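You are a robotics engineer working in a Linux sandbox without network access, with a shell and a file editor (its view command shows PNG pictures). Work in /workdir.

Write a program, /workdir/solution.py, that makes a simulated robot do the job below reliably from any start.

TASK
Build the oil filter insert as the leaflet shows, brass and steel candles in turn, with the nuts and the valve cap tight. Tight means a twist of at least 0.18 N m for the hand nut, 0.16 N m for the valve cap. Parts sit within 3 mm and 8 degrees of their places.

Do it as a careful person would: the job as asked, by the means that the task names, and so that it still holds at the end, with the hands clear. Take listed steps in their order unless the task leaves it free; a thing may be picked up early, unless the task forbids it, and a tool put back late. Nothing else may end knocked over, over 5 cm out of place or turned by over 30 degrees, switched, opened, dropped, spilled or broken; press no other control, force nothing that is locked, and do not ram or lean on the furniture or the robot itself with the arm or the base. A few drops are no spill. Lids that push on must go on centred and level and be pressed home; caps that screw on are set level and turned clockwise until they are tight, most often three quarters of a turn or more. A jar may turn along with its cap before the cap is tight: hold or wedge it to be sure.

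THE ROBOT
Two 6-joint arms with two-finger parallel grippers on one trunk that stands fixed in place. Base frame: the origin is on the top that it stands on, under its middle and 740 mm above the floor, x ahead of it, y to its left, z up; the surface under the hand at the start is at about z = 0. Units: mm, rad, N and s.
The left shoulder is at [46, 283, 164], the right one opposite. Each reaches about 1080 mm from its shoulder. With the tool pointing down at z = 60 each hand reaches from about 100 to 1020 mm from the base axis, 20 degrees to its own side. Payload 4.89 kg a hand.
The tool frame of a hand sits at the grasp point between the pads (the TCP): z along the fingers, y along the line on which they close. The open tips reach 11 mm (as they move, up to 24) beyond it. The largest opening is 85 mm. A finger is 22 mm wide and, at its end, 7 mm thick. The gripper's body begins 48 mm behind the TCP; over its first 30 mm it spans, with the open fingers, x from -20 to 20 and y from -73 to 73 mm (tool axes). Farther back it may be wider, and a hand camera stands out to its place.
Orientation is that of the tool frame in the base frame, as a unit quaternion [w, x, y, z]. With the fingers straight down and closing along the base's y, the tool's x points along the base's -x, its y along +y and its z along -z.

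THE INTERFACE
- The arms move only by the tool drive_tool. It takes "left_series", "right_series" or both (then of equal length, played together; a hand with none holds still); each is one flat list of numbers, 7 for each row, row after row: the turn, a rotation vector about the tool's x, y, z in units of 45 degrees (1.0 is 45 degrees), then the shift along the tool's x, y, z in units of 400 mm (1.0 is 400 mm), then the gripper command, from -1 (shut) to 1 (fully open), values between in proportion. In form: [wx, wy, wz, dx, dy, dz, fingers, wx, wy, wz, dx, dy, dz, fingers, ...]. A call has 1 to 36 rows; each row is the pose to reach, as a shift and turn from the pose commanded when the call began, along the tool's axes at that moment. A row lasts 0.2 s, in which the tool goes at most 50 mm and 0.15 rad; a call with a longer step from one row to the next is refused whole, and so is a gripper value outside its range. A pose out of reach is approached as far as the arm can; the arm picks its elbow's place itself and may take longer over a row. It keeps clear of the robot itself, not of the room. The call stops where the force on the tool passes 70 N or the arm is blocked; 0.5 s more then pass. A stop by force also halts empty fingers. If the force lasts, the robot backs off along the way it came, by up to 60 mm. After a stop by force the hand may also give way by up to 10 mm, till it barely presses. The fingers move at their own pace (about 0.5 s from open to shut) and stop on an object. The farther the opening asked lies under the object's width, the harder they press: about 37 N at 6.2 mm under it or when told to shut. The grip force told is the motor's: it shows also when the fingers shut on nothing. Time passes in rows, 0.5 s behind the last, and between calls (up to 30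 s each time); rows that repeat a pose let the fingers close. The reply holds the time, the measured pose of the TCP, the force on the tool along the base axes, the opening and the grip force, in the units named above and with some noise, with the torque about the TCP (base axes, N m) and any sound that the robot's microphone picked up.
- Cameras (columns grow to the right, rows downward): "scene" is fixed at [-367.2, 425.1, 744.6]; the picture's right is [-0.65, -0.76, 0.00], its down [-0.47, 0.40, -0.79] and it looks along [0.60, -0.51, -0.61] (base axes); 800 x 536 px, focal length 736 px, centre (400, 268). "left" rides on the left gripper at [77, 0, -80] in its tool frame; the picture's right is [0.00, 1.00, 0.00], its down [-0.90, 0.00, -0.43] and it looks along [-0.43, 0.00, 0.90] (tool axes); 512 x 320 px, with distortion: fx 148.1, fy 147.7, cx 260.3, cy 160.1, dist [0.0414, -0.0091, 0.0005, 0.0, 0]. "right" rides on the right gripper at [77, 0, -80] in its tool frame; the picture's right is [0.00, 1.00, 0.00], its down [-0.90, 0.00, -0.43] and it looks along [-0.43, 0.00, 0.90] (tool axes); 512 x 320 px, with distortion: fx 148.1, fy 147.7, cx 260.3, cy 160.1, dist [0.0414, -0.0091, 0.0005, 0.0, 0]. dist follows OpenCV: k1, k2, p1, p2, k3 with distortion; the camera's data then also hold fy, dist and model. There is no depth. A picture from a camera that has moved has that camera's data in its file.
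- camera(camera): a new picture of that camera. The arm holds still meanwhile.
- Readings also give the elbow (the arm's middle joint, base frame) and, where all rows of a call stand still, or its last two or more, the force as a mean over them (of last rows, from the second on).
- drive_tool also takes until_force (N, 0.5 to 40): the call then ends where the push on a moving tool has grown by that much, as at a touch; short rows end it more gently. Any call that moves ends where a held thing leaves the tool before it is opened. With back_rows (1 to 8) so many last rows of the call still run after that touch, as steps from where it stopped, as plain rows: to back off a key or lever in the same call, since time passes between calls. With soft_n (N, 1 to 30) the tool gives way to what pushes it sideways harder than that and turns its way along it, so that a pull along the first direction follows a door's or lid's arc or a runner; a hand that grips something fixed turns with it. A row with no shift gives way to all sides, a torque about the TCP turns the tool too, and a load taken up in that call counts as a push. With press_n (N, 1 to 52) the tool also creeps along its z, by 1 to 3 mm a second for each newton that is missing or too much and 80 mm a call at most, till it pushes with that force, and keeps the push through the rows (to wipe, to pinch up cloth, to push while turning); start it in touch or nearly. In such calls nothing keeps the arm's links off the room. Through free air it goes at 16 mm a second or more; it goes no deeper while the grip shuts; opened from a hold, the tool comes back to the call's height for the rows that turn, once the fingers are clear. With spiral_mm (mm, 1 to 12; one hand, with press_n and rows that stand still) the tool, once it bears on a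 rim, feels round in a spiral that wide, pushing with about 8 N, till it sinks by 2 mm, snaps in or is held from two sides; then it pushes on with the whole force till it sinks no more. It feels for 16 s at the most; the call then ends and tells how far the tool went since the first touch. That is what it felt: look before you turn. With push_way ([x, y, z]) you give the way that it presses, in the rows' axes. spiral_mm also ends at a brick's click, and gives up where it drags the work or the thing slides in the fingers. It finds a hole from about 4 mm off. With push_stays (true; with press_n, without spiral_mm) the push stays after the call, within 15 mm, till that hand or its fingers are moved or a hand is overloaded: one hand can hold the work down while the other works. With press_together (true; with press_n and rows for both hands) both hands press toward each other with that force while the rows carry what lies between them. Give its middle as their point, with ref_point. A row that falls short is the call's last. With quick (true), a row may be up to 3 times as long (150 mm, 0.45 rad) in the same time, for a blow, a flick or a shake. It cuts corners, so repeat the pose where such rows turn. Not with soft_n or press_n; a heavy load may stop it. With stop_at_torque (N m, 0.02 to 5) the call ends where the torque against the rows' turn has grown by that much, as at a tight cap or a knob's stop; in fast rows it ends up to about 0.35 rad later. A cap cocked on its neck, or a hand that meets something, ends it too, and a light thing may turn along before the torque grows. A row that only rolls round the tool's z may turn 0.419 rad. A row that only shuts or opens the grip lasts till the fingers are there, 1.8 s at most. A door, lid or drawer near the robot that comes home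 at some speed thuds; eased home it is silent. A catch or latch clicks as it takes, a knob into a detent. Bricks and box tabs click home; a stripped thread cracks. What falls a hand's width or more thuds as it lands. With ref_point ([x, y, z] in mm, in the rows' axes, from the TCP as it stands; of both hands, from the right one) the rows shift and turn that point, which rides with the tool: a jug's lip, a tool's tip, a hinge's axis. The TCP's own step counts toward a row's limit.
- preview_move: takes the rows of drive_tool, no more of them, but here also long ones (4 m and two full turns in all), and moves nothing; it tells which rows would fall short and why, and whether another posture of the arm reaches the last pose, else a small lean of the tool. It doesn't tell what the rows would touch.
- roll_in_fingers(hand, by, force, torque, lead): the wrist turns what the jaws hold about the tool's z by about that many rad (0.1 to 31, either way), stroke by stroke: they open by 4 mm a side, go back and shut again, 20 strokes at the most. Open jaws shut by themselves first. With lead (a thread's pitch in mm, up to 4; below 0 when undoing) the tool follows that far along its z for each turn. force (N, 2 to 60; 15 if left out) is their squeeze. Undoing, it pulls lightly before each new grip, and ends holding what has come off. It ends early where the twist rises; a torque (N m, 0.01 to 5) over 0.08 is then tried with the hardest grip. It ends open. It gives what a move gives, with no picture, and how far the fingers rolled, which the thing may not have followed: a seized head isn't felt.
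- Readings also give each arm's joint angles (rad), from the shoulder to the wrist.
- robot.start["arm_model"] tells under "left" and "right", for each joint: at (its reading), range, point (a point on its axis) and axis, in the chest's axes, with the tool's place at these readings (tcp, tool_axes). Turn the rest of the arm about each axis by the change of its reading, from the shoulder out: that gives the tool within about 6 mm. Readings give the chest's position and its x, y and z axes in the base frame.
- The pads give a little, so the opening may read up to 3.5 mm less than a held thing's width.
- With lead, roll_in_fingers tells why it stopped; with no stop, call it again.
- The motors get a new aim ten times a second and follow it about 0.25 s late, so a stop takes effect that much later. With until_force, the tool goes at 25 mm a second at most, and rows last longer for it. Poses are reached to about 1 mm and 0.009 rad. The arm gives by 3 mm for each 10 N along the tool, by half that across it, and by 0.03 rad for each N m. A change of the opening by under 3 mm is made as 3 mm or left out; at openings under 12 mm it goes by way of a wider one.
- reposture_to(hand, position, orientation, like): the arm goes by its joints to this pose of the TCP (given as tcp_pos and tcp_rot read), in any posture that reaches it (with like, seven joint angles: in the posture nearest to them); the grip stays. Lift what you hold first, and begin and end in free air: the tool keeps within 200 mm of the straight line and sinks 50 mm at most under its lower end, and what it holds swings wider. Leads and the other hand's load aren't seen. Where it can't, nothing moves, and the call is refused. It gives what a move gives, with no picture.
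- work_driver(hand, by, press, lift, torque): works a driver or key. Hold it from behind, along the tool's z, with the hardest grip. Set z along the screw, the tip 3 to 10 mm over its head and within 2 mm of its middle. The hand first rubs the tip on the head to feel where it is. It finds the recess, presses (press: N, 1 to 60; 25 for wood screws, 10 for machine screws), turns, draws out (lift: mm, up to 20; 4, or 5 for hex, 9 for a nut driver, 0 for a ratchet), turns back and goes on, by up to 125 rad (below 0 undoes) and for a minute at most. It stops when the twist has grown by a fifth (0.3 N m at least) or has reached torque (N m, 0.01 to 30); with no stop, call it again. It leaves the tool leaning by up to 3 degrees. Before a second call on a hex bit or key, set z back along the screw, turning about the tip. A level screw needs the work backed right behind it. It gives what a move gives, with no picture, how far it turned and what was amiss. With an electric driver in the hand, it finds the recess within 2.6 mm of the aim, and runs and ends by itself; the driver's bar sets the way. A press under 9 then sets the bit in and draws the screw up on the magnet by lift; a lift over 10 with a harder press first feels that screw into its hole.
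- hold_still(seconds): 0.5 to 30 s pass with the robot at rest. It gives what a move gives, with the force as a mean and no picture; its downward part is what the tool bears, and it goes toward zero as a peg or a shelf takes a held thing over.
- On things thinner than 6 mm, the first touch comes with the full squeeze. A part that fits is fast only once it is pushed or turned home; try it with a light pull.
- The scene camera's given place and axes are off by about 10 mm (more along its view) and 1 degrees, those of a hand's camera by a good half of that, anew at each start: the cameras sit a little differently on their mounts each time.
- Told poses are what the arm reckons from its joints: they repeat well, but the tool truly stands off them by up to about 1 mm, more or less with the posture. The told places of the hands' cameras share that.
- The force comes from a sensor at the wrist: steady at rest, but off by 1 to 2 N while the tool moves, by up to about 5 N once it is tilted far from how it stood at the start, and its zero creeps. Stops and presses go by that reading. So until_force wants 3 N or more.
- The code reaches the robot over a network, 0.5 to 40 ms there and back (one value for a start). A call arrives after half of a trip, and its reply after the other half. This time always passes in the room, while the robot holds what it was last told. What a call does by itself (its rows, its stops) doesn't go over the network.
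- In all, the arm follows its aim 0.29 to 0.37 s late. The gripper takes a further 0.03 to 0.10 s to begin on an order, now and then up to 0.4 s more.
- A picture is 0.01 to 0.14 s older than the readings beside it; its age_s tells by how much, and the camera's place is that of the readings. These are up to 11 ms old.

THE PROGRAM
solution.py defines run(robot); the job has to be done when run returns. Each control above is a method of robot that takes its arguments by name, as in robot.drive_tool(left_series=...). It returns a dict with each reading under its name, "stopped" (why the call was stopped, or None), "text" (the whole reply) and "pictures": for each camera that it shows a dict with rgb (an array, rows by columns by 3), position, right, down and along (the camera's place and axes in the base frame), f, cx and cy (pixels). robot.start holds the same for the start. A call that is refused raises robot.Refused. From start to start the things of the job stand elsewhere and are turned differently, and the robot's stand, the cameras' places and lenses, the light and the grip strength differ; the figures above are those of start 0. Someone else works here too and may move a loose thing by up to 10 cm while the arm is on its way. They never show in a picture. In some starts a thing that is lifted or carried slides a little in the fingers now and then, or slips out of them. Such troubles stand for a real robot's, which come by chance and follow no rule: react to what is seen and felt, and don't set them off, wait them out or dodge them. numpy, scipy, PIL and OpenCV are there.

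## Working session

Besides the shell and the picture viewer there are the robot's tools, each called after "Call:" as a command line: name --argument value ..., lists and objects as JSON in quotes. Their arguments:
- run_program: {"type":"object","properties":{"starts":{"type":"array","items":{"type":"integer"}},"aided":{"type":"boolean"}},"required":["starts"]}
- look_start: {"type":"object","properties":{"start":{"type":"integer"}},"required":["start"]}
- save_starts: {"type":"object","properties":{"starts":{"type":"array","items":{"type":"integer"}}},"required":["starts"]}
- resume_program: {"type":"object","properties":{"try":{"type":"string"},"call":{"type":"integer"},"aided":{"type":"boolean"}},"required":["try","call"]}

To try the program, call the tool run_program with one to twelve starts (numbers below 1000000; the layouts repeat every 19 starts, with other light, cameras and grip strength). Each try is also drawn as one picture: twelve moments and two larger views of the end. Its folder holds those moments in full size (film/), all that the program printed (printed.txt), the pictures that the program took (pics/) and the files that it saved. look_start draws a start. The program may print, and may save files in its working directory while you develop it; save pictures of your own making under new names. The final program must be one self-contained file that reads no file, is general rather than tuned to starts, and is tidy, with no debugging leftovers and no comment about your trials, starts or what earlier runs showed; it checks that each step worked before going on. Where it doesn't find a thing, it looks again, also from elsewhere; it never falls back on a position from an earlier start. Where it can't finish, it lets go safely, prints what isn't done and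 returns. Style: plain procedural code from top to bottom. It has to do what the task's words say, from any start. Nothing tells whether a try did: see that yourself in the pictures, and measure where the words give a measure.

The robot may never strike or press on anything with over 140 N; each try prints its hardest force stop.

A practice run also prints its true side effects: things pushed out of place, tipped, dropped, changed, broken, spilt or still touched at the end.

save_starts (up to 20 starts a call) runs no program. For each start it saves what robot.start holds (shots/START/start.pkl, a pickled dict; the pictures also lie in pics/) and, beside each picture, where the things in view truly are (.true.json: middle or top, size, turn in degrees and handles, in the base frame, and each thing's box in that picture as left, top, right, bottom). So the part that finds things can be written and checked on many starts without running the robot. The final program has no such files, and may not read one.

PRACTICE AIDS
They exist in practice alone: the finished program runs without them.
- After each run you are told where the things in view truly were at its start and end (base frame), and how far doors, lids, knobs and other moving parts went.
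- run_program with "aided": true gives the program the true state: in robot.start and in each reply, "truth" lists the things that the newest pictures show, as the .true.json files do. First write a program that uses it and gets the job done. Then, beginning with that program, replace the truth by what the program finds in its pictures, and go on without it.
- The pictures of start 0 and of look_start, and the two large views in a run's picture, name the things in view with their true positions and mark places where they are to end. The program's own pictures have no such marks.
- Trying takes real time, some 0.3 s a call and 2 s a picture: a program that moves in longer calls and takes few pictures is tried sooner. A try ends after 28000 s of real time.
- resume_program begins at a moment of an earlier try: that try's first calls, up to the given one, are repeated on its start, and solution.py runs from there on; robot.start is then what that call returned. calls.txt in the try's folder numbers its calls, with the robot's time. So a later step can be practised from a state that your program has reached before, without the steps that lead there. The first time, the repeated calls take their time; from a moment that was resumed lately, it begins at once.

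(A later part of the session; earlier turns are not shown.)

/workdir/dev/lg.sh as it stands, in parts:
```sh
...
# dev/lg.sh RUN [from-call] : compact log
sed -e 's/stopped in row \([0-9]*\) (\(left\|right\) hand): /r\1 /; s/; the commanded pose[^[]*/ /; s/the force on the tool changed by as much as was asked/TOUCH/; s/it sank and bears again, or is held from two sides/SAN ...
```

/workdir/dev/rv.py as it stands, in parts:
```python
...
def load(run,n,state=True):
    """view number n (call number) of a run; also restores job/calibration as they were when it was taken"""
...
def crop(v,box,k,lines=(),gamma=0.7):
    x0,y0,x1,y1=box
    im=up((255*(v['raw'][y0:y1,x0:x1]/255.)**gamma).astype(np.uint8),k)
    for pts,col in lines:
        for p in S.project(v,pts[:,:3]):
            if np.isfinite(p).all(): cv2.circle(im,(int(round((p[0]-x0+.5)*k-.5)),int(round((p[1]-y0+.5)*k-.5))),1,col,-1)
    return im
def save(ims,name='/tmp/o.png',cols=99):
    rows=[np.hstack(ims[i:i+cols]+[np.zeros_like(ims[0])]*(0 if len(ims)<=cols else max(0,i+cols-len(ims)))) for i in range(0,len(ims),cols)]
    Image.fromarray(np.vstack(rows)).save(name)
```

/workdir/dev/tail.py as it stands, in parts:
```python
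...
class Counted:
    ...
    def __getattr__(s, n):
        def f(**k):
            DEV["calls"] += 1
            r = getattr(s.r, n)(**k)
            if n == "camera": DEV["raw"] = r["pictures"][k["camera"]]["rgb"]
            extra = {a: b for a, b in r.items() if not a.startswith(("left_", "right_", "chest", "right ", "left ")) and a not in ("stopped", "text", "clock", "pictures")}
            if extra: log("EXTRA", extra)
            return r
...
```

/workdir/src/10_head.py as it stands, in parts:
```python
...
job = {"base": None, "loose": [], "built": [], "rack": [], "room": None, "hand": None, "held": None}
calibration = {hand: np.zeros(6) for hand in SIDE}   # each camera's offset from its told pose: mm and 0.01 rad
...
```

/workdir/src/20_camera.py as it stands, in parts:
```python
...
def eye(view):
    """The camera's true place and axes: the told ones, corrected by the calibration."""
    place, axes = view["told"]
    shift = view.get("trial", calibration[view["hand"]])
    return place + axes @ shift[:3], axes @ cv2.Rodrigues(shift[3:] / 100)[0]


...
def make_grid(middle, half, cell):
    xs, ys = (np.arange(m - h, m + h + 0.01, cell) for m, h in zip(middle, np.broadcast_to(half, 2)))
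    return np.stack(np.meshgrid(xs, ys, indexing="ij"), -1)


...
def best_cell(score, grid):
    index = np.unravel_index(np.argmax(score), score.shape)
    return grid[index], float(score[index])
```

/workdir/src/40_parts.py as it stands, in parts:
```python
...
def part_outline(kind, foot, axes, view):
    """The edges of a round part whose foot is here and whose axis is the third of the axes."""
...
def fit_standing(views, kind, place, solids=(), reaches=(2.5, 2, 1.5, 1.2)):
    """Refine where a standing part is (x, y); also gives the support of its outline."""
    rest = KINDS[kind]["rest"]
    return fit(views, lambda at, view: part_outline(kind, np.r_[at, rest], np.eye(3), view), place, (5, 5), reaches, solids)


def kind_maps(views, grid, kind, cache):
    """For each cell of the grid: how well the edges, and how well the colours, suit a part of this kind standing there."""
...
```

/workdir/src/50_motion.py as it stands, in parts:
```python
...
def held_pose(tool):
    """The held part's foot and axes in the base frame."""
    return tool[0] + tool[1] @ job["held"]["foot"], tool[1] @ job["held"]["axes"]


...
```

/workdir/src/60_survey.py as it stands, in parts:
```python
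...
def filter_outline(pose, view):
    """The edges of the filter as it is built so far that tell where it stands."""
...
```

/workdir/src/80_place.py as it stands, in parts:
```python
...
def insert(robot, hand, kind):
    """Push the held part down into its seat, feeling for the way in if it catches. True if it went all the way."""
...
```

```bash
cd /workdir && sed -i 's/if extra: log("EXTRA", extra)/extra = {a: b for a, b in extra.items() if a not in ("taken", "every row is in reach", "head pan, tilt") and not a.startswith("row")}\n            if extra: log("EXTRA", extra)/' dev/tail.py && sed -i "s#/workdir/runs/\$1\*/log.txt |#/workdir/runs/\$1*/log.txt | grep -vE \"EXTRA \\\\{'(taken|every row|head pan|row)\" |#" dev/lg.sh && cat dev/lg.sh && for s in 19 20 21 22 23 24; do echo "--- $s"; dev/lg.sh 019_start$s | grep -E "FAILED|NO PLACING|GONE|FILTER|CRASH|EXTRA|SPIRAL|end clock|set down" | cut -c1-130 | head -14; done
```

```text
#!/bin/bash
# dev/lg.sh RUN [from-call] : compact log
sed -e 's/stopped in row \([0-9]*\) (\(left\|right\) hand): /r\1 /; s/; the commanded pose[^[]*/ /; s/the force on the tool changed by as much as was asked/TOUCH/; s/it sank and bears again, or is held from two sides/SANK/; s/  */ /g' /workdir/runs/$1*/log.txt | grep -vE "EXTRA \{'(taken|every row|head pan|row)" | awk -v n=${2:-0} -v m=${3:-99999} '{k=substr($1,2)+0} k>=n && k<=m' | cut -c1-${W:-200}
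--- 19
[230] EXTRA {'stopped in row 24 (right hand)': "TOUCH 
[290] EXTRA {'stopped in row 11 (right hand)': "TOUCH 
[290] set down plate [ 460. -400.] [ 460.24 -400.05 -0.09]
[404] EXTRA {'stopped in row 12 (right hand)': 'the torque grew by the amount asked 
[408] EXTRA {'stopped in row 9 (right hand)': 'the torque grew by the amount asked 
[425] EXTRA {'stopped in row 8 (right hand)': "TOUCH 
[426] EXTRA {'the right tool went since the first touch': [-0.4, 0.4, -1.3], 'stopped in row 3 (right hand)': 'SANK 
[426] SPIRAL r3 SANK [ 276.92 -164.49 116.11] [-0.3, 0.9, 0.9] 577.40
[451] EXTRA {'stopped in row 15 (right hand)': 'the torque grew by the amount asked 
[455] EXTRA {'stopped in row 7 (right hand)': 'the torque grew by the amount asked 
[502] EXTRA {'stopped in row 13 (right hand)': 'the torque grew by the amount asked 
[506] EXTRA {'stopped in row 3 (right hand)': 'the torque grew by the amount asked 
[515] EXTRA {'stopped in row 9 (right hand)': 'the torque grew by the amount asked 
[523] EXTRA {'stopped in row 6 (right hand)': 'the torque grew by the amount asked 
--- 20
[110] EXTRA {'stopped in row 2 (right hand)': "TOUCH 
[110] PLACE FAILED 22.00 [ 264.3 -104.8 132. ]
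[118] EXTRA {'stopped in row 3 (right hand)': "TOUCH 
[118] PLACE FAILED 22.00 [ 264.3 -104.7 131.9]
[127] EXTRA {'stopped in row 5 (right hand)': "TOUCH 
[128] EXTRA {'the right tool went since the first touch': [0.8, 1.4, -3.2]}
[128] SPIRAL None [ 264.19 -101.9 22.07] [-2.0, 1.2, 8.4] 168.40
[129] EXTRA {'stopped in row 3 (right hand)': "TOUCH 
[129] PLACE FAILED 21.70 [ 264.7 -104.2 116.6]
[138] EXTRA {'stopped in row 7 (right hand)': "TOUCH 
[139] EXTRA {'the right tool went since the first touch': [1.2, -0.6, -3.6]}
[139] SPIRAL None [ 264.83 -104.56 18.37] [-1.4, 1.9, 8.6] 195.80
[140] EXTRA {'stopped in row 3 (right hand)': "TOUCH 
[140] PLACE FAILED 21.70 [ 265.7 -104.7 112.4]
--- 21
[289] set down plate [ 380. -180.] [ 380.46 -180.71 -0.58]
[577] set down spring [420. 240.] [420.36 239.76 0.1 ]
[632] end clock 948.40 real 1615
--- 22
[283] PICK FAILED False 41.10
[383] PICK FAILED False 33.70
[445] PICK FAILED False 33.70
[507] PICK FAILED False 33.70
[569] PICK FAILED False 33.70
[631] PICK FAILED False 33.70
[693] PICK FAILED False 33.70
[709] end clock 816.80 real 717
--- 23
[239] FILTER found [ 332.07 -109.26 118.23] 0.54 was [ 332.27 -109.61 118.09]
[239] PLACE FAILED 18.10 [ 332.5 -109.3 260.4]
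[254] FILTER found [ 331.94 -109.36 118.17] 0.55 was [ 332.07 -109.26 118.23]
[254] PLACE FAILED 18.10 [ 332. -109. 259.5]
[269] FILTER found [ 331.88 -109.35 118.27] 0.53 was [ 331.94 -109.36 118.17]
[269] PLACE FAILED 18.10 [ 332. -108.9 260. ]
[284] FILTER found [ 332.06 -109.3 118.4 ] 0.51 was [ 331.88 -109.35 118.27]
[284] PLACE FAILED 18.10 [ 332. -109.2 259.9]
[299] FILTER found [ 332.08 -109.5 118.34] 0.52 was [ 332.06 -109.3 118.4 ]
[299] PLACE FAILED 17.60 [ 331.8 -109. 259.9]
[314] FILTER found [ 332.06 -109.28 118.46] 0.52 was [ 332.08 -109.5 118.34]
[314] PLACE FAILED 17.60 [ 332.2 -109.4 260. ]
[317] EXTRA {'stopped in row 10 (right hand)': "TOUCH 
[317] set down spacer [200. -40.] [200.53 -39.48 -0.58]
--- 24
[109] EXTRA {'stopped in row 10 (right hand)': "TOUCH 
[109] set down magnet [ 460. -260.] [ 460.44 -260.23 0.37]
[428] end clock 455.30 real 375
```

```bash
cd /workdir && sed -i 's/(taken|every row|head pan|row)/(taken|every row|head pan|row|stopped in)/' dev/lg.sh && sed -i 's/a.startswith("row")/a.startswith(("row","stopped in"))/' dev/tail.py && W=170 dev/lg.sh 019_start20 75 175
```

```text
[77] calibrated right [ 315.08 -125.17 117.61] 0.79 [-1.19 -0.92 -2.2 1.01 0.38 -0.12]
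[77] found plate 286,-375 0.90; nut 159,-172 0.90; nut 272,110 0.87; nut 149,59 0.86; cap 96,-82 0.85; spring 150,-127 0.83; spacer 499,133 0.83; spacer 357,105 0.82; spa
[77] == checkpoint cp0.pkl clock 83.60 real 94
[78] grasp magnet [ 441.93 -328.57] right -26 0 38.00 score 14.84 refused 0
[80] seen [ 0.05 -0.48] 0.81
[82] seen [0.12 0.15] 0.59
[84] shut 26.00 26.80 [ 0.1 -0. 71.6]
[86] place magnet None -1 gap 3.60
[88] held [ 0.06 -0.02 -0.04 -0. 0.09 0. ] [ 0.25 -0.02 71.56] 0.59
[88] filter [ 0.16 -0.1 0.04] 0.82
[90] filter [-0.07 0.27 0.01] 0.77
[91] off [ 314.91 -124.57 26.54]
[92] first [ 315.15 -125.07 10.24] [-1.6, -0.6, 6.0]
[96] seated magnet [ 0.13 -0.13 -0.02] 0.70
[96] filter [-0.11 -0.23 -0.04] 0.82
[96] == checkpoint cp1.pkl clock 118.50 real 116
[97] grasp brass candle [346.98 -14.28] right 89 0 34.00 score 13.83 refused 0
[99] seen [ 0.48 -0.05] 0.86
[101] seen [-0.22 -0.33] 0.83
[103] shut 22.00 26.80 [ 0.06 0. 94. ]
[105] place brass candle 40 7 gap 9.30
[107] held [ 0.02 1. -0.01 -0.19 0.3 0. ] [ 0.48 1.26 93.99] 0.30
[107] filter [ 0.22 -0.36 -0.09] 0.79
[109] filter [-0. 0.17 -0.06] 0.86
[110] stop right [ 263.62 -104.65 119.99 6.53 -0.3 0.35] [ 264.3 -104.8 132. ] r2 TOUCH [-0.3, 0.4, 0.4]
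[110] PLACE FAILED 22.00 [ 264.3 -104.8 132. ]
[113] place brass candle 40 6 gap 9.20
[115] held [ 0.3 1.17 0.74 -0.16 0.37 0. ] [ 0.86 1.37 94.74] 0.29
[115] filter [-0.07 -0.17 0.06] 0.74
[117] filter [-0.19 0.34 -0.08] 0.85
[118] stop right [ 263.63 -104.61 120.75 6.49 -0.37 0.32] [ 264.3 -104.7 131.9] r3 TOUCH [-0.6, 0.1, 1.3]
[118] PLACE FAILED 22.00 [ 264.3 -104.7 131.9]
[121] place brass candle 40 7 gap 9.40
[123] held [ 0.26 1.06 0.74 -0.17 0.23 0. ] [ 0.64 1.28 94.73] 0.30
[123] filter [ 0.27 -0.15 0.18] 0.72
[125] filter [-0.28 0.07 -0.13] 0.82
[126] off [ 263.05 -104.55 25.46]
[127] stop right [ 263.6 -104.61 103.28 6.54 -0.24 0.33] [ 263.9 -104.7 120. ] r5 TOUCH [-0.3, 0.4, -0.1]
[127] first [ 263.52 -103.86 25.26] [-0.3, 0.4, -0.1]
[128] EXTRA {'the right tool went since the first touch': [0.8, 1.4, -3.2]}
[128] SPIRAL None [ 264.19 -101.9 22.07] [-2.0, 1.2, 8.4] 168.40
[129] stop right [ 264.8 -103.3 102.73 6.77 -0.12 -0.11] [ 264.7 -104.2 116.6] r3 TOUCH [0.6, 0.3, 0.8]
[129] second [ 264.3 -102.98 21.86] [0.6, 0.3, 0.8]
[129] PLACE FAILED 21.70 [ 264.7 -104.2 116.6]
[132] place brass candle 40 7 gap 9.30
[134] held [ 0.27 0.37 0.53 -0.03 0.51 0. ] [ 1. 0.41 94.53] 0.36
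[134] filter [ 0.22 -0.1 -0.01] 0.75
[136] filter [ 0.05 -0.04 -0.05] 0.84
[137] off [ 263.74 -104.71 25.97]
[138] stop right [ 263.74 -104.08 102.57 6.53 -0.51 0.19] [ 264.2 -103.8 116.5] r7 TOUCH [0.3, 0.5, 0.8]
[138] first [ 264.14 -104.21 21.97] [0.3, 0.5, 0.8]
[139] EXTRA {'the right tool went since the first touch': [1.2, -0.6, -3.6]}
[139] SPIRAL None [ 264.83 -104.56 18.37] [-1.4, 1.9, 8.6] 195.80
[140] stop right [ 265.3 -104.7 102.53 6.31 -0.34 0.13] [ 265.7 -104.7 112.4] r3 TOUCH [0.7, 0.8, -1.0]
[140] second [ 266.18 -104.5 17.87] [0.7, 0.8, -1.0]
[140] PLACE FAILED 21.70 [ 265.7 -104.7 112.4]
[143] place brass candle 40 6 gap 9.60
[145] held [ 0.18 0.18 0.25 -0.02 0.23 0. ] [ 0.55 0.21 94.25] 0.43
[145] filter [0.04 0.16 0.13] 0.76
[147] filter [-0.26 -0.21 -0.16] 0.87
[148] off [ 263.93 -104.03 28.95]
[149] stop right [ 263.52 -103.92 99.3 6.49 -0.23 0.18] [ 264. -103.7 122.9] r5 TOUCH [0.5, -0.2, 0.8]
[149] first [ 264.19 -103.51 28.65] [0.5, -0.2, 0.8]
[150] EXTRA {'the right tool went since the first touch': [2.2, -0.6, -2.9]}
[150] SPIRAL None [ 265.4 -104.91 25.76] [1.0, 0.3, 8.4] 222.60
[151] stop right [ 266.1 -104.1 102.24 7.22 0.15 0.56] [ 265.1 -104.1 119.4] r3 TOUCH [0.1, 0.1, -0.2]
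[151] second [ 264.58 -104.71 25.15] [0.1, 0.1, -0.2]
[151] PLACE FAILED 21.70 [ 265.1 -104.1 119.4]
[154] place brass candle 40 7 gap 9.50
[156] held [ 0.6 0.52 1.46 -0.07 0.33 0. ] [ 1.1 0.61 95.46] 0.53
[156] filter [ 0.13 -0. 0.13] 0.76
[158] filter [-0.06 0.13 -0.11] 0.82
[159] off [ 263.57 -104.47 26.54]
[160] stop right [ 263.99 -104.1 102.93 6.51 -0.33 0.23] [ 265.1 -103.9 119.2] r7 TOUCH [-0.7, -0.1, 1.2]
[160] first [ 263.98 -104.18 23.74] [-0.7, -0.1, 1.2]
[161] EXTRA {'the right tool went since the first touch': [4.0, 1.5, -12.4], 'stopped in row 3 (right hand)': 'SANK 
[161] SPIRAL r3 SANK [ 269.7 -102.38 11.13] [-0.6, 0.3, 0.5] 245.20
[162] stop right [ 269.1 -102.2 103.47 6.77 -1. 0.52] [ 269.1 -102.2 106.6] r2 TOUCH [-0.8, 0.3, 0.5]
[162] second [ 269.7 -102.38 11.13] [-0.8, 0.3, 0.5]
[166] seated brass candle [-0.21 -0.17 0.12] 0.76
[166] filter [-0.07 0.03 0.09] 0.80
[166] == checkpoint cp2.pkl clock 249.80 real 248
[167] grasp brass candle [320.82 40.16] right 6 0 34.00 score 14.44 refused 0
[169] seen [ 0.55 -0.2 ] 0.77
[171] seen [-0.19 0.19] 0.87
[173] shut 21.70 27.10 [ 0.41 -0. 93.6 ]
[175] place brass candle 160 130 gap 9.40
```

```bash
cd /workdir && cat > /tmp/a.py <<'E'
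import sys; sys.path.insert(0,'/workdir/dev')
from rv import *
ims=[]
for n in (107,109,134,156,177):
    try: v=load('019_start20',n)
    except Exception as e: print(n,e); continue
    h=S.job['held']; foot,ax=S.held_pose(v['tool'])
    l,w=S.part_outline(h['kind'],foot,ax,v)
    ims.append(crop(v,(200,60,320,230),4,[(l[w>0],(0,255,0))]))
save(ims)
E
python /tmp/a.py; W=170 dev/lg.sh 019_start20 175 400 | grep -E "held|FAIL|SPIRAL|grasp|stop" | head -70
```

```text
[177] held [ 0.03 0.16 -0.27 -0.06 -0.17 0. ] [ 0.22 0.25 93.33] 0.84
[186] grasp brass candle [370.5 42.61] right 62 0 34.00 score 14.41 refused 0
[197] held [ 0.05 -0.18 -0.1 -0.11 -0.14 0. ] [ 0.47 -0.02 93.7 ] 0.77
[206] grasp steel candle [ 378.03 -261.74] right -36 0 34.00 score 14.24 refused 0
[216] held [ 0.16 -0.02 0.03 0.03 0.08 0. ] [ 0.28 -0.05 93.93] 0.82
[225] grasp steel candle [ 310.5 -252.52] right -62 0 34.00 score 14.51 refused 0
[235] held [ 0.09 0.29 -0.1 0.1 -0.04 0. ] [-0.44 0.15 93.39] 0.88
[259] grasp steel candle [ 167.73 -228.38] right 53 15 34.00 score 10.45 refused 6
[269] stop right [183.59 -35.31 89.6 52.98 14.9 -0.03] [183.2 -35.1 92.8] r9 TOUCH [-0.1, -0.3, 0.0]
[273] grasp steel candle [179.68 -39.84] right 53 0 34.00 score 15.00 refused 0
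[283] held [ 0.02 0.05 -0.34 0.01 0.04 0. ] [ 0.14 0.03 92.96] 0.91
[292] grasp spacer [479.63 70.05] right 38 0 30.00 score 14.46 refused 0
[302] held [ 0.06 -0.13 0.16 0.07 0.03 0. ] [ 0.13 -0.2 80.16] 0.68
[305] stop right [289.53 -75.32 100.36 7.59 0.15 0.11] [289.9 -75.4 102.3] r24 TOUCH [-0.8, -0.1, 1.0]
[310] grasp spacer [357.28 105.52] right 8 0 30.00 score 14.73 refused 0
[320] held [0.06 0.24 0.16 0.01 0.05 0. ] [ 0.66 0.22 80.16] 0.78
[323] stop right [ 286.1 -173.05 100.58 -15.73 -0.04 0.1 ] [ 286.3 -173.3 102. ] r24 TOUCH [-0.3, 0.2, 0.8]
[329] grasp spacer [499.22 133.02] left -18 0 30.00 score 13.88 refused 0
[339] held [-0.1 -0.33 -0.13 0.05 -0.08 0. ] [ 0.34 -0.39 79.87] 0.42
[342] stop left [ 370.64 -127.65 100. -108.19 -0.18 0.13] [ 371.1 -128. 120.5] r20 TOUCH [-0.1, -0.6, 1.1]
[342] PLACE FAILED 17.70 [ 371.1 -128. 120.5]
[347] held [ 0.02 -0.26 0.29 0.06 -0.23 0. ] [ 0.3 -0.32 80.29] 0.40
[350] stop left [ 370.7 -127.8 100.57 -108.26 -0.04 0.13] [ 370.9 -128. 120.4] r21 TOUCH [-0.5, -0.5, 1.2]
[350] PLACE FAILED 17.70 [ 370.9 -128. 120.4]
[355] held [ 0.11 -0.53 0.31 0.1 -0.01 0. ] [ 0.63 -0.64 80.31] 0.40
[358] stop left [ 370.68 -127.95 100.92 -118.25 -0.25 0.08] [ 370.9 -127.8 119.7] r21 TOUCH [0.2, -0.3, 0.4]
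[358] PLACE FAILED 17.70 [ 370.9 -127.8 119.7]
[363] held [-0.13 -0.41 -0.56 0.11 0.05 0. ] [ 0.45 -0.52 79.44] 0.33
[366] stop left [ 370.95 -127.55 99.42 -118.26 -0.31 0.08] [ 371. -127.8 119.5] r21 TOUCH [-0.3, -0.7, 0.7]
[366] PLACE FAILED 17.70 [ 371. -127.8 119.5]
[371] held [-0.11 -0.21 -0.22 0.03 -0.02 0. ] [ 0.4 -0.25 79.78] 0.38
[374] stop left [ 370.64 -127.48 100.35 -108.23 -0.24 0.16] [ 370.7 -128. 118.8] r21 TOUCH [0.1, -0.3, -0.1]
[374] PLACE FAILED 17.70 [ 370.7 -128. 118.8]
[379] held [ 0.09 -0.12 0.47 0.05 -0.23 0. ] [ 0.37 -0.17 80.47] 0.39
[382] stop left [ 370.4 -127.7 100. -108.25 -0.03 0.14] [ 370.5 -128.2 117.7] r21 TOUCH [0.0, -0.5, -0.3]
[382] PLACE FAILED 17.10 [ 370.5 -128.2 117.7]
[387] stop left [ 380.26 179.58 77.47 -107.45 -0.03 0.14] [380.6 179.5 95.9] r2 TOUCH [-0.2, -0.2, 0.9]
```

View /tmp/o.png

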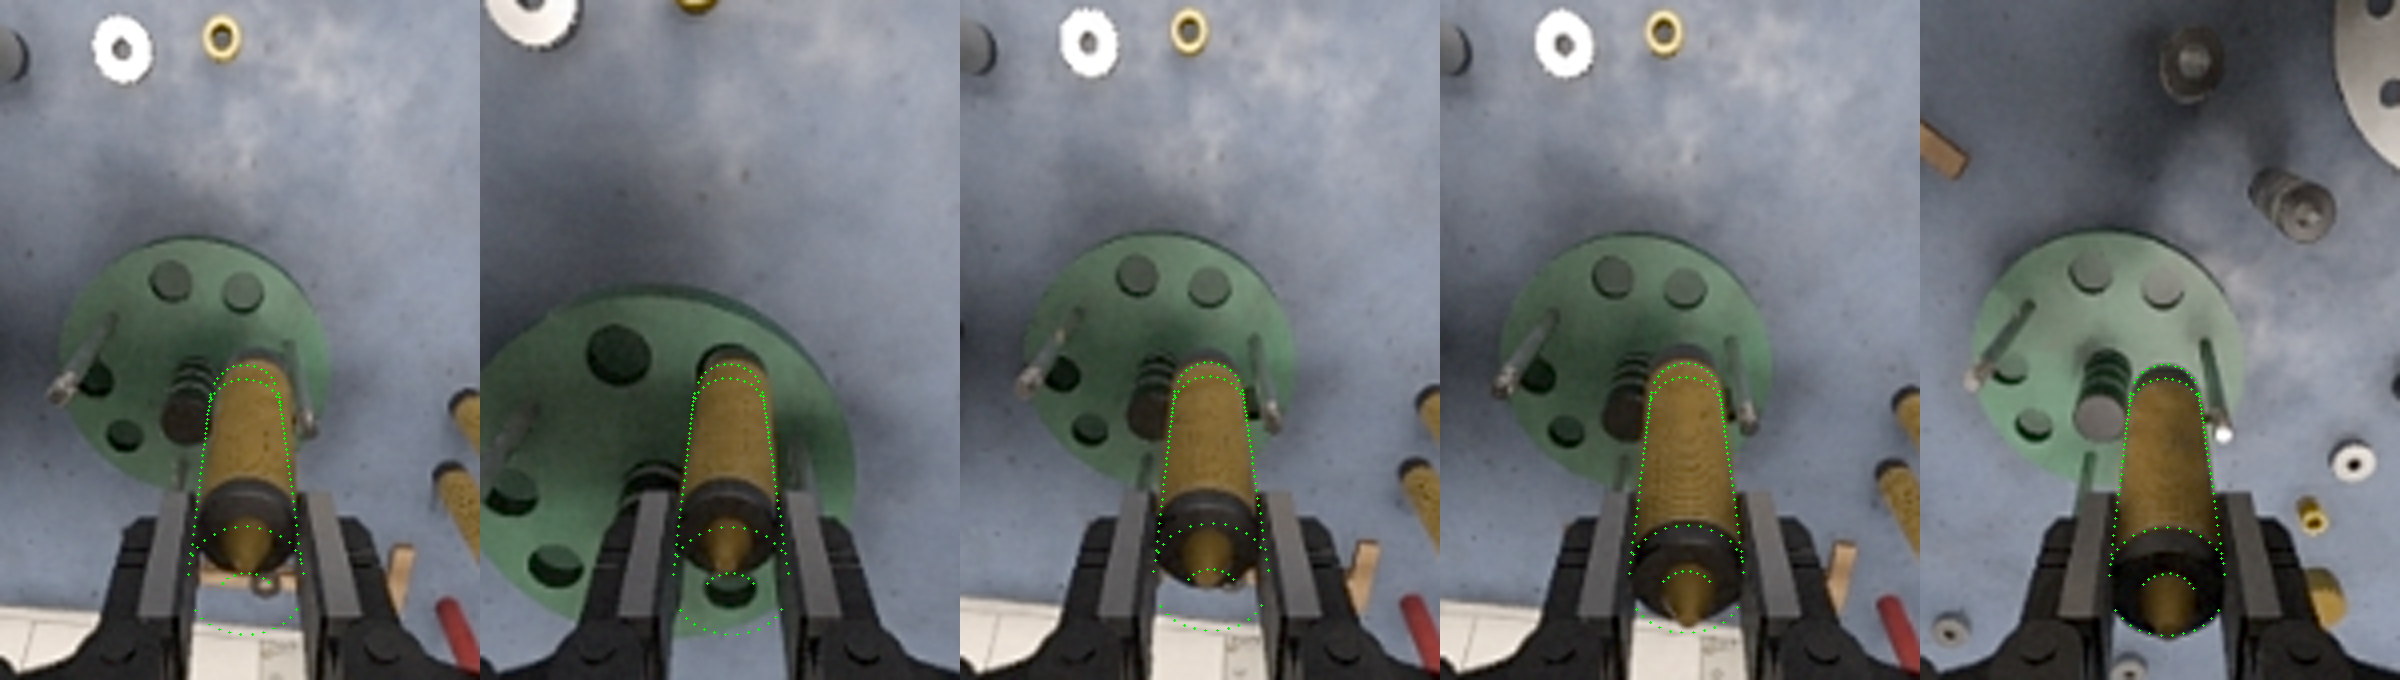

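```bash
cd /workdir && cat > /tmp/a.py <<'E'
import sys; sys.path.insert(0,'/workdir/dev')
from rv import *
ims=[]
for r,n in (('019_start20',320),('019_start20',339),('019_start20',379)):
    v=load(r,n)
    h=S.job['held']; foot,ax=S.held_pose(v['tool'])
    l,w=S.part_outline(h['kind'],foot,ax,v)
    ims.append(crop(v,(200,60,320,230),4,[(l[w>0],(0,255,0))]))
save(ims)
E
python /tmp/a.py; W=170 dev/lg.sh 019_start23 215 262;  W=200 dev/lg.sh 019_start22 270 300;  W=200 dev/lg.sh 019_start22 365 450
```

```text
[216] seated steel candle [0.64 0.25 0.04] 0.51
[216] filter [0.06 0.01 0.01] 0.47
[216] == checkpoint cp7.pkl clock 264.10 real 231
[217] grasp spacer [517.47 51.63] right -26 0 30.00 score 14.43 refused 0
[219] seen [0.41 0.1 ] 0.85
[221] seen [-0.08 -0.15] 0.79
[223] shut 18.10 41.00 [-0.43 0. 79.6 ]
[225] place spacer 0 8 gap 7.80
[227] held [ 0.21 -0.21 0.79 0.04 0.22 0. ] [ 0.02 -0.25 80.39] 0.61
[227] filter [ 0.13 0.14 -0.18] 0.27
[239] FILTER found [ 332.07 -109.26 118.23] 0.54 was [ 332.27 -109.61 118.09]
[239] PLACE FAILED 18.10 [ 332.5 -109.3 260.4]
[240] place spacer 0 8 gap 8.00
[242] held [ 0.19 -0.32 0.63 0.05 0.28 0. ] [ 0.06 -0.37 80.23] 0.54
[242] filter [0.62 0.63 0.36] 0.31
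[254] FILTER found [ 331.94 -109.36 118.17] 0.55 was [ 332.07 -109.26 118.23]
[254] PLACE FAILED 18.10 [ 332. -109. 259.5]
[255] place spacer 0 8 gap 8.00
[257] held [ 0.23 -0.32 0.75 0.07 0.14 0. ] [-0.05 -0.39 80.35] 0.56
[257] filter [0.15 0.31 0.81] 0.31
[273] seated spacer [ 0.14 -0.05 -0.04] 0.58
[273] filter [-0.09 0.2 0.25] 0.63
[273] == checkpoint cp10.pkl clock 360.40 real 316
[279] grasp plate [ 303.39 -434.98] left -66 0 41.00 score 9.74 refused 4
[281] seen [0.59 0.53] 0.99
[283] seen [-1.31 4.06] 0.06
[283] PICK FAILED False 41.10
[287] stop left [390. 470. 440. 0. 0. 0.] [ 303.8 -432.6 178.7] None [-0.3, -0.1, -0.5]
[291] found missing {'plate': 1}
[368] place washer 120 60 gap 1.90
[370] held [ 0. 0.12 0.03 -0. -0. 0. ] [-0.2 0.12 22.83] 0.66
[370] filter [-0.99 0.54 -0.1 ] 0.78
[371] off [ 254.03 -186.85 130.57]
[372] first [ 254.01 -185.81 112.07] [-0.9, 4.9, 0.5]
[373] second [ 253.78 -186.13 107.27] [-1.6, 5.1, 4.8]
[377] seated washer [0.13 0.55 0.08] 0.79
[377] filter [0.31 0.29 0.31] 0.77
[377] == checkpoint cp13.pkl clock 473.40 real 472
[379] grasp washer [ 448.79 -212.22] right -79 0 34.00 score 8.88 refused 0
[381] seen [-1.12 -0.64] 0.43
[383] seen [1.35 0.57] 0.27
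[383] PICK FAILED False 33.70
[398] found missing {'washer': 1}
[439] found washer 447,-213 0.35; missing {}
[441] grasp washer [ 447.32 -213.25] right -80 0 34.00 score 7.49 refused 0
[443] seen [0.4 0.6] 0.47
[445] seen [-0.6 -0.1] 0.27
[445] PICK FAILED False 33.70
```

View /tmp/o.png

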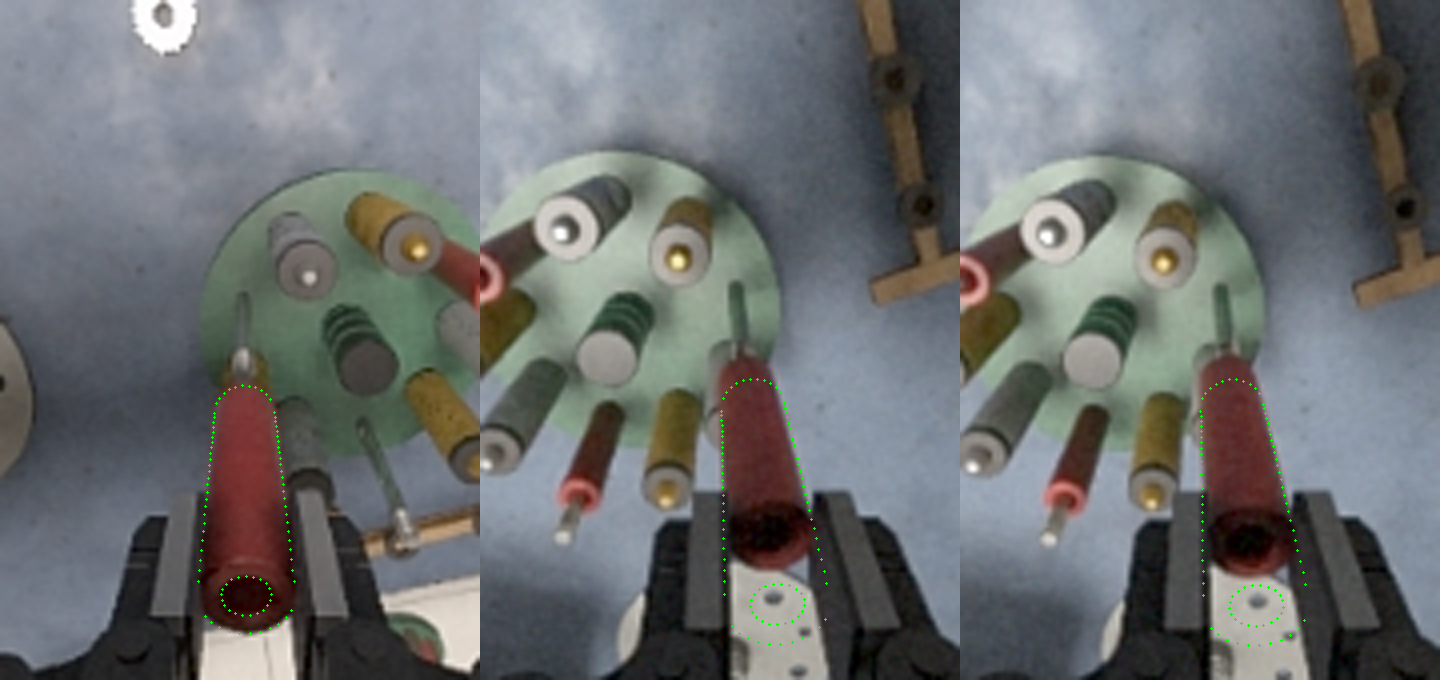

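```bash
cd /workdir && cat > /tmp/a.py <<'E'
import sys; sys.path.insert(0,'/workdir/dev')
from rv import *
ims=[]
v=load('019_start23',227)
l,w=S.filter_outline(S.job['base'],v)
ims.append(crop(v,(150,60,350,230),3,[(l,(0,255,0))]))
for n in (283,):
    v=load('019_start22',n)
    ims.append(crop(v,(150,60,350,230),3,[]))
for n in (381,383):
    v=load('019_start22',n)
    p=[p for p in S.job['loose'] if p['kind']=='washer'][0]
    l,w=S.part_outline('washer',np.r_[p['place'],14],np.eye(3),v)
    ims.append(crop(v,(150,60,350,230),3,[(l[w>0][::2],(0,255,0))]))
save(ims,cols=2)
E
python /tmp/a.py; W=170 dev/lg.sh 019_start22 276 345; W=250 dev/lg.sh 019_start24 135 240
```

```text
[279] grasp plate [ 303.39 -434.98] left -66 0 41.00 score 9.74 refused 4
[281] seen [0.59 0.53] 0.99
[283] seen [-1.31 4.06] 0.06
[283] PICK FAILED False 41.10
[287] stop left [390. 470. 440. 0. 0. 0.] [ 303.8 -432.6 178.7] None [-0.3, -0.1, -0.5]
[291] found missing {'plate': 1}
[320] found plate 294,-384 0.68; missing {}
[321] grasp plate [ 294.17 -384.49] left -65 0 41.00 score 11.43 refused 0
[323] seen [-1.33 1.6 ] 0.97
[325] seen [0.52 0.33] 0.93
[327] shut 29.60 37.50 [ 0.16 0. 32.1 ]
[329] place plate None -10 gap 17.30
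[331] held [-0.18 0.25 -0.24 0.07 0.06 0.09] [-0.01 0.23 31.86] 0.90
[331] filter [ 0.19 -0.34 0.4 ] 0.74
[333] off [ 282.49 -138.16 130.74]
[334] first [ 282.19 -138.16 111.24] [-0.8, 0.5, -3.9]
[335] second [ 282.29 -138.26 100.64] [-0.5, 1.2, 2.2]
[339] seated plate [ 0.55 -0.32 0.29] 0.85
[339] filter [ 0.53 -0.31 0.16] 0.78
[339] == checkpoint cp11.pkl clock 426.40 real 372
[340] grasp washer [ 432.49 -104. ] left -83 0 34.00 score 10.42 refused 0
[342] seen [-0.34 -0.1 ] 0.70
[344] seen [1.48 0.09] 0.75
[136] seen [-0.14 0.03] 0.78
[138] shut 22.00 30.70 [ 0.05 0. 93.3 ]
[140] place brass candle 40 -102 gap 8.60
[142] held [ 0.11 0.1 -0.11 0.09 0.03 0. ] [ 0.19 -0.02 93.19] 0.77
[142] filter [ 0.14 0.02 -0.15] 0.79
[144] filter [0.1 0.07 0.11] 0.78
[145] off [345.57 -23.68 25.51]
[146] first [345.35 -24.34 10.01] [-0.2, 0.3, 3.1]
[150] seated brass candle [-0.4 0.44 0.18] 0.83
[150] filter [ 0.04 -0. 0.03] 0.83
[150] == checkpoint cp2.pkl clock 166.80 real 145
[151] grasp brass candle [341.91 67.26] right -94 0 34.00 score 14.01 refused 0
[153] seen [-0.15 0.17] 0.88
[155] seen [ 0.1 -0.49] 0.81
[157] shut 22.00 30.50 [-1.13 0. 93.2 ]
[159] place brass candle 160 13 gap 7.90
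[161] held [ 0.24 -0.14 0.06 0.04 0.25 0. ] [-0.56 -0.19 93.26] 0.75
[161] filter [ 0.11 -0.49 -0.06] 0.74
[163] filter [-0.13 0.24 0.08] 0.83
[164] off [253.64 -56.62 25.54]
[165] first [254.75 -56.69 9.84] [-0.1, -0.1, 3.7]
[169] seated brass candle [0.09 0.52 0.2 ] 0.73
[169] filter [-0.18 -0.01 -0.04] 0.75
[169] == checkpoint cp3.pkl clock 189.50 real 162
[212] found spring 449,94 0.45; missing {'brass candle': 1, 'steel candle': 1, 'spacer': 1, 'washer': 3, 'poppet': 1}
```

View /tmp/o.png

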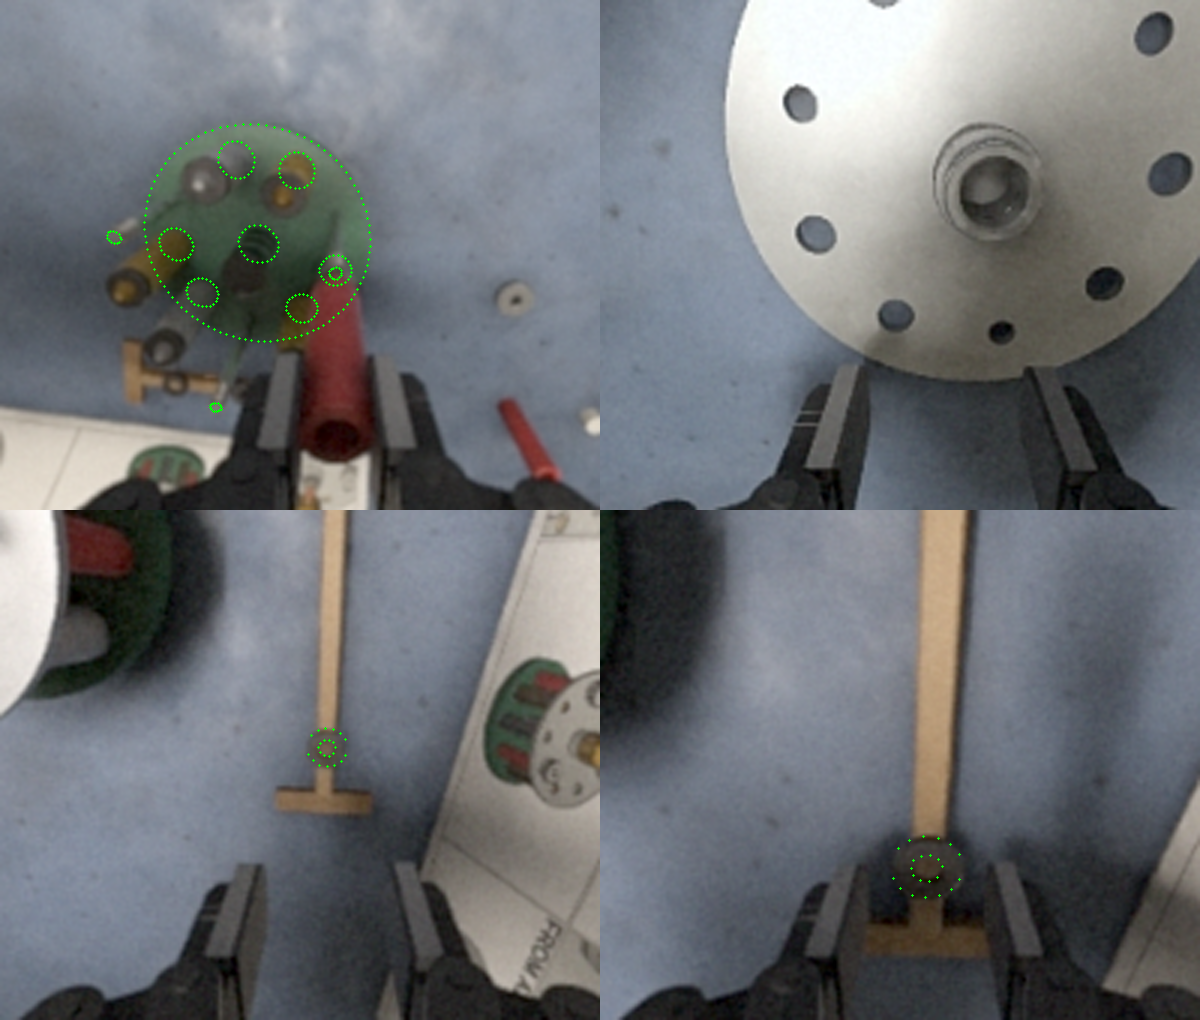

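```bash
cd /workdir && W=600 dev/lg.sh 019_start24 0 80; sed -n 284,292p runs/019_start22/calls.txt | cut -c1-400; ls runs/019_start24 | head -30; cat > /tmp/a.py <<'E'
import sys; sys.path.insert(0,'/workdir/dev')
from rv import *
ns=sorted(int(os.path.basename(p)[1:5]) for p in glob.glob('/workdir/runs/019_start24/v*.pkl'))
print(ns[:30])
ims=[load('019_start24',n)['raw'] for n in [ns[k] for k in (1,2,3,4,13,14,15,16,17)]]
save(ims,cols=3)
E
python /tmp/a.py
```

```text
[40] calibrated left [308.75 -67.06 9.16] 0.72 [ 0.78 2.01 -4.06 0.78 0.49 -0.85]
[77] calibrated right [308.73 -67.41 9.19] 0.77 [ 1.11 -1.99 -1.1 0.28 -0.48 0.43]
[77] found plate 362,-390 0.92; magnet 114,-231 0.59; nut 358,139 0.50; steel candle 375,-224 0.50; spacer 454,156 0.50; brass candle 341,67 0.45; brass candle 405,55 0.44; steel candle 289,-255 0.43; nut 238,382 0.39; nut 131,123 0.38; cap 71,206 0.37; spacer 490,159 0.37; missing {'brass candle': 1, 'steel candle': 1, 'spacer': 1, 'washer': 3, 'poppet': 1, 'spring': 1}
[77] == checkpoint cp0.pkl clock 85.00 real 86
284 373.1 s drive_tool
285 374.6 s drive_tool
286 376.1 s drive_tool
287 377.0 s drive_tool
288 377.0 s preview_move
289 377.1 s preview_move
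290 377.1 s preview_move
291 377.1 s preview_move
292 377.2 s preview_move
calls.txt
cp0.pkl
cp1.pkl
cp2.pkl
cp3.pkl
cpend.pkl
film
film.png
log.txt
pics
printed.txt
solution.py
v0007.pkl
v0010.pkl
v0013.pkl
v0016.pkl
v0019.pkl
v0022.pkl
v0025.pkl
v0028.pkl
v0031.pkl
v0034.pkl
v0037.pkl
v0040.pkl
v0044.pkl
v0047.pkl
v0050.pkl
v0053.pkl
v0056.pkl
v0059.pkl
[7, 10, 13, 16, 19, 22, 25, 28, 31, 34, 37, 40, 44, 47, 50, 53, 56, 59, 62, 65, 68, 71, 74, 77, 101, 103, 115, 117, 123, 125]
```

View /tmp/o.png

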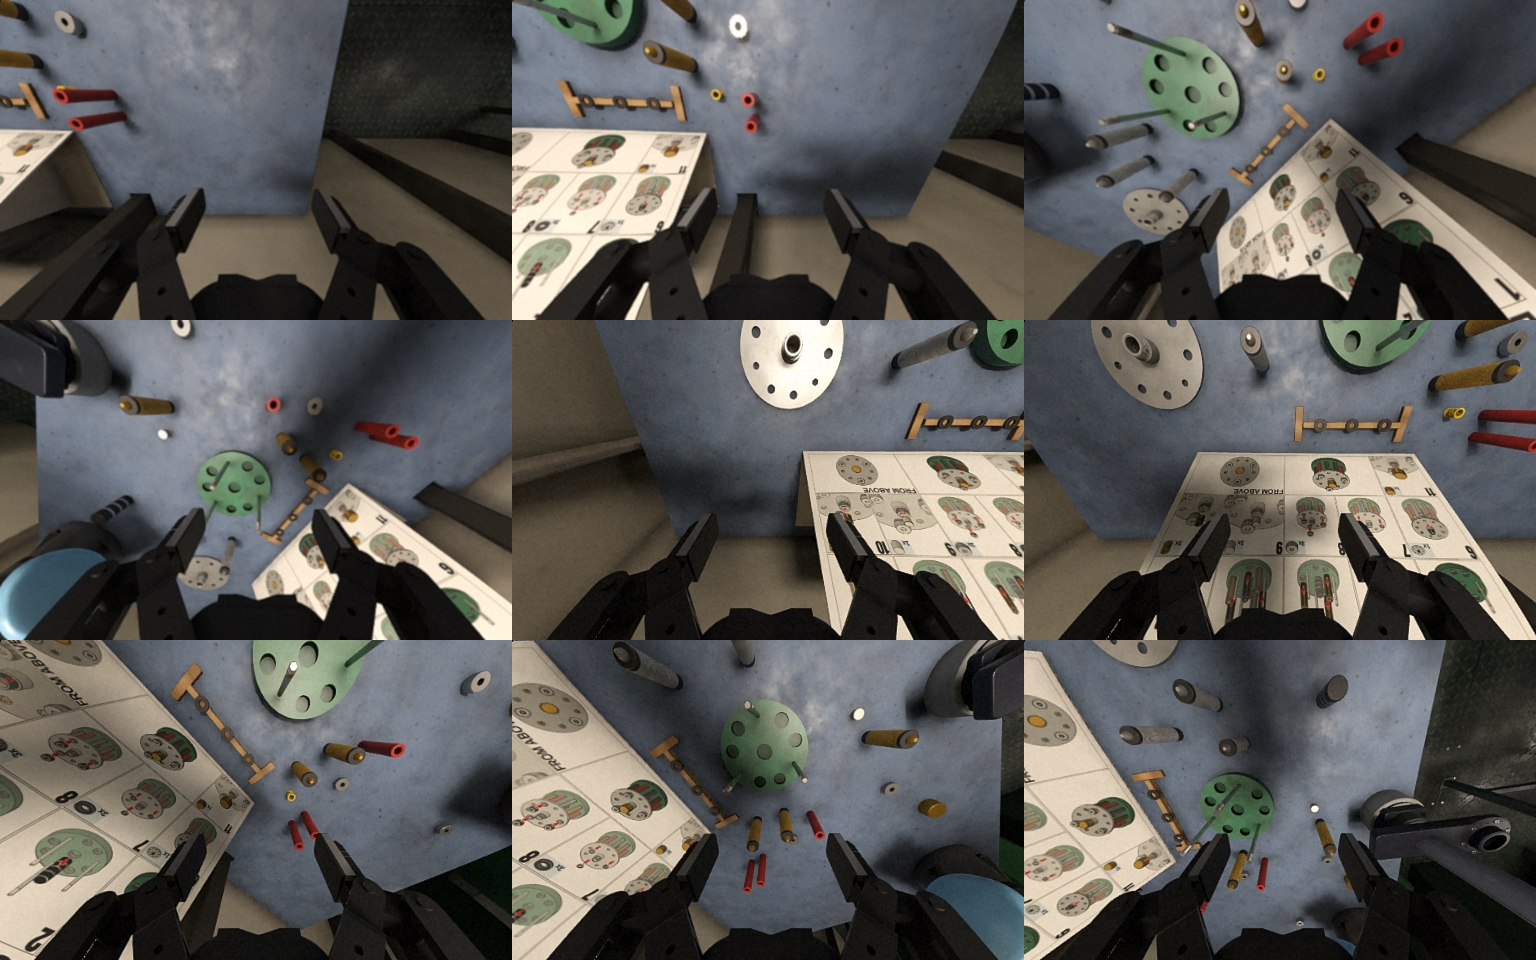

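```bash
cd /workdir && cat > dev/t_sur.py <<'E'
import sys; sys.path.insert(0,'/workdir/dev')
from rv import *
def survey_views(run):
    d=glob.glob(f'/workdir/runs/{run}*')[0]
    c,n,a,m,j,cal=pickle.load(open(d+'/cp0.pkl','rb'))
    ns=[k for k in sorted(int(os.path.basename(p)[1:5]) for p in glob.glob(d+'/v*.pkl')) if k<=c]
    vs=[load(run,k) for k in ns]
    S.job.update(j); S.calibration.update(cal)
    return vs
if __name__=='__main__':
    vs=survey_views(sys.argv[1])
    print(S.calibration, [v['lens'] for v in vs[::12]])
    for kind,p in (('brass candle',(140,8)),('spacer',(293,102)),('washer',(466,-72)),('poppet',(150,-38)),('brass candle',(342,67))):
        for sel in ('left','right','both'):
            views=[v for v in vs if sel in (v['hand'],'both')]
            grid=S.make_grid(p,40,1.5); e,c=S.kind_maps(views,grid,kind,{})
            pl,val=S.best_cell(e*c,grid); pe,ve=S.best_cell(e,grid)
            near=sorted(views,key=lambda v:np.linalg.norm(S.eye(v)[0][:2]-pl))[:7]
            pp,sup=S.fit_standing(near,kind,pl,(),(2,1.5,1.2))
            print(kind,sel,pl,'val %.2f'%val,'edge',pe,'%.2f'%ve,'fit',pp,'%.2f'%sup)
E
python dev/t_sur.py 019_start24
```

```text
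{'left': array([ 0.78,  2.01, -4.06,  0.78,  0.49, -0.85]), 'right': array([ 1.11, -1.99, -1.1 ,  0.28, -0.48,  0.43])} [(148.1, 147.7, 260.3, 160.1), (148.1, 147.7, 260.3, 160.1)]
brass candle left [137.5   8.5] val 0.22 edge [139.    8.5] 0.59 fit [138.64   8.64] 0.86
brass candle right [137.5   8.5] val 0.22 edge [137.5   8.5] 0.64 fit [138.85   7.82] 0.84
brass candle both [137.5   8.5] val 0.22 edge [137.5   8.5] 0.62 fit [138.79   7.96] 0.83
spacer left [292.  102.5] val 0.21 edge [293.5 102.5] 0.81 fit [293.36 102.38] 0.66
spacer right [292.  102.5] val 0.24 edge [292.  102.5] 0.86 fit [292.65 102.37] 0.94
spacer both [292.  102.5] val 0.22 edge [292.  102.5] 0.83 fit [293.34 102.36] 0.65
washer left [465.  -71.5] val 0.47 edge [463.5 -71.5] 0.63 fit [464.51 -71.55] 0.66
washer right [465.  -71.5] val 0.23 edge [465.  -71.5] 0.55 fit [465.45 -72.05] 0.55
washer both [465.  -71.5] val 0.33 edge [465.  -71.5] 0.58 fit [465.2 -71.8] 0.59
poppet left [149.  -37.5] val 0.07 edge [149.  -37.5] 0.93 fit [148.74 -37.72] 0.89
poppet right [149. -36.] val 0.02 edge [149.  -37.5] 0.91 fit [149.05 -38.38] 0.88
poppet both [149.  -37.5] val 0.04 edge [149.  -37.5] 0.92 fit [149.04 -38.27] 0.87
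brass candle left [341.  66.] val 0.36 edge [341.   67.5] 0.59 fit [341.98  67.3 ] 0.78
brass candle right [342.5  67.5] val 0.43 edge [342.5  67.5] 0.64 fit [341.91  67.33] 0.86
brass candle both [342.5  67.5] val 0.39 edge [342.5  67.5] 0.60 fit [341.91  67.26] 0.79
```

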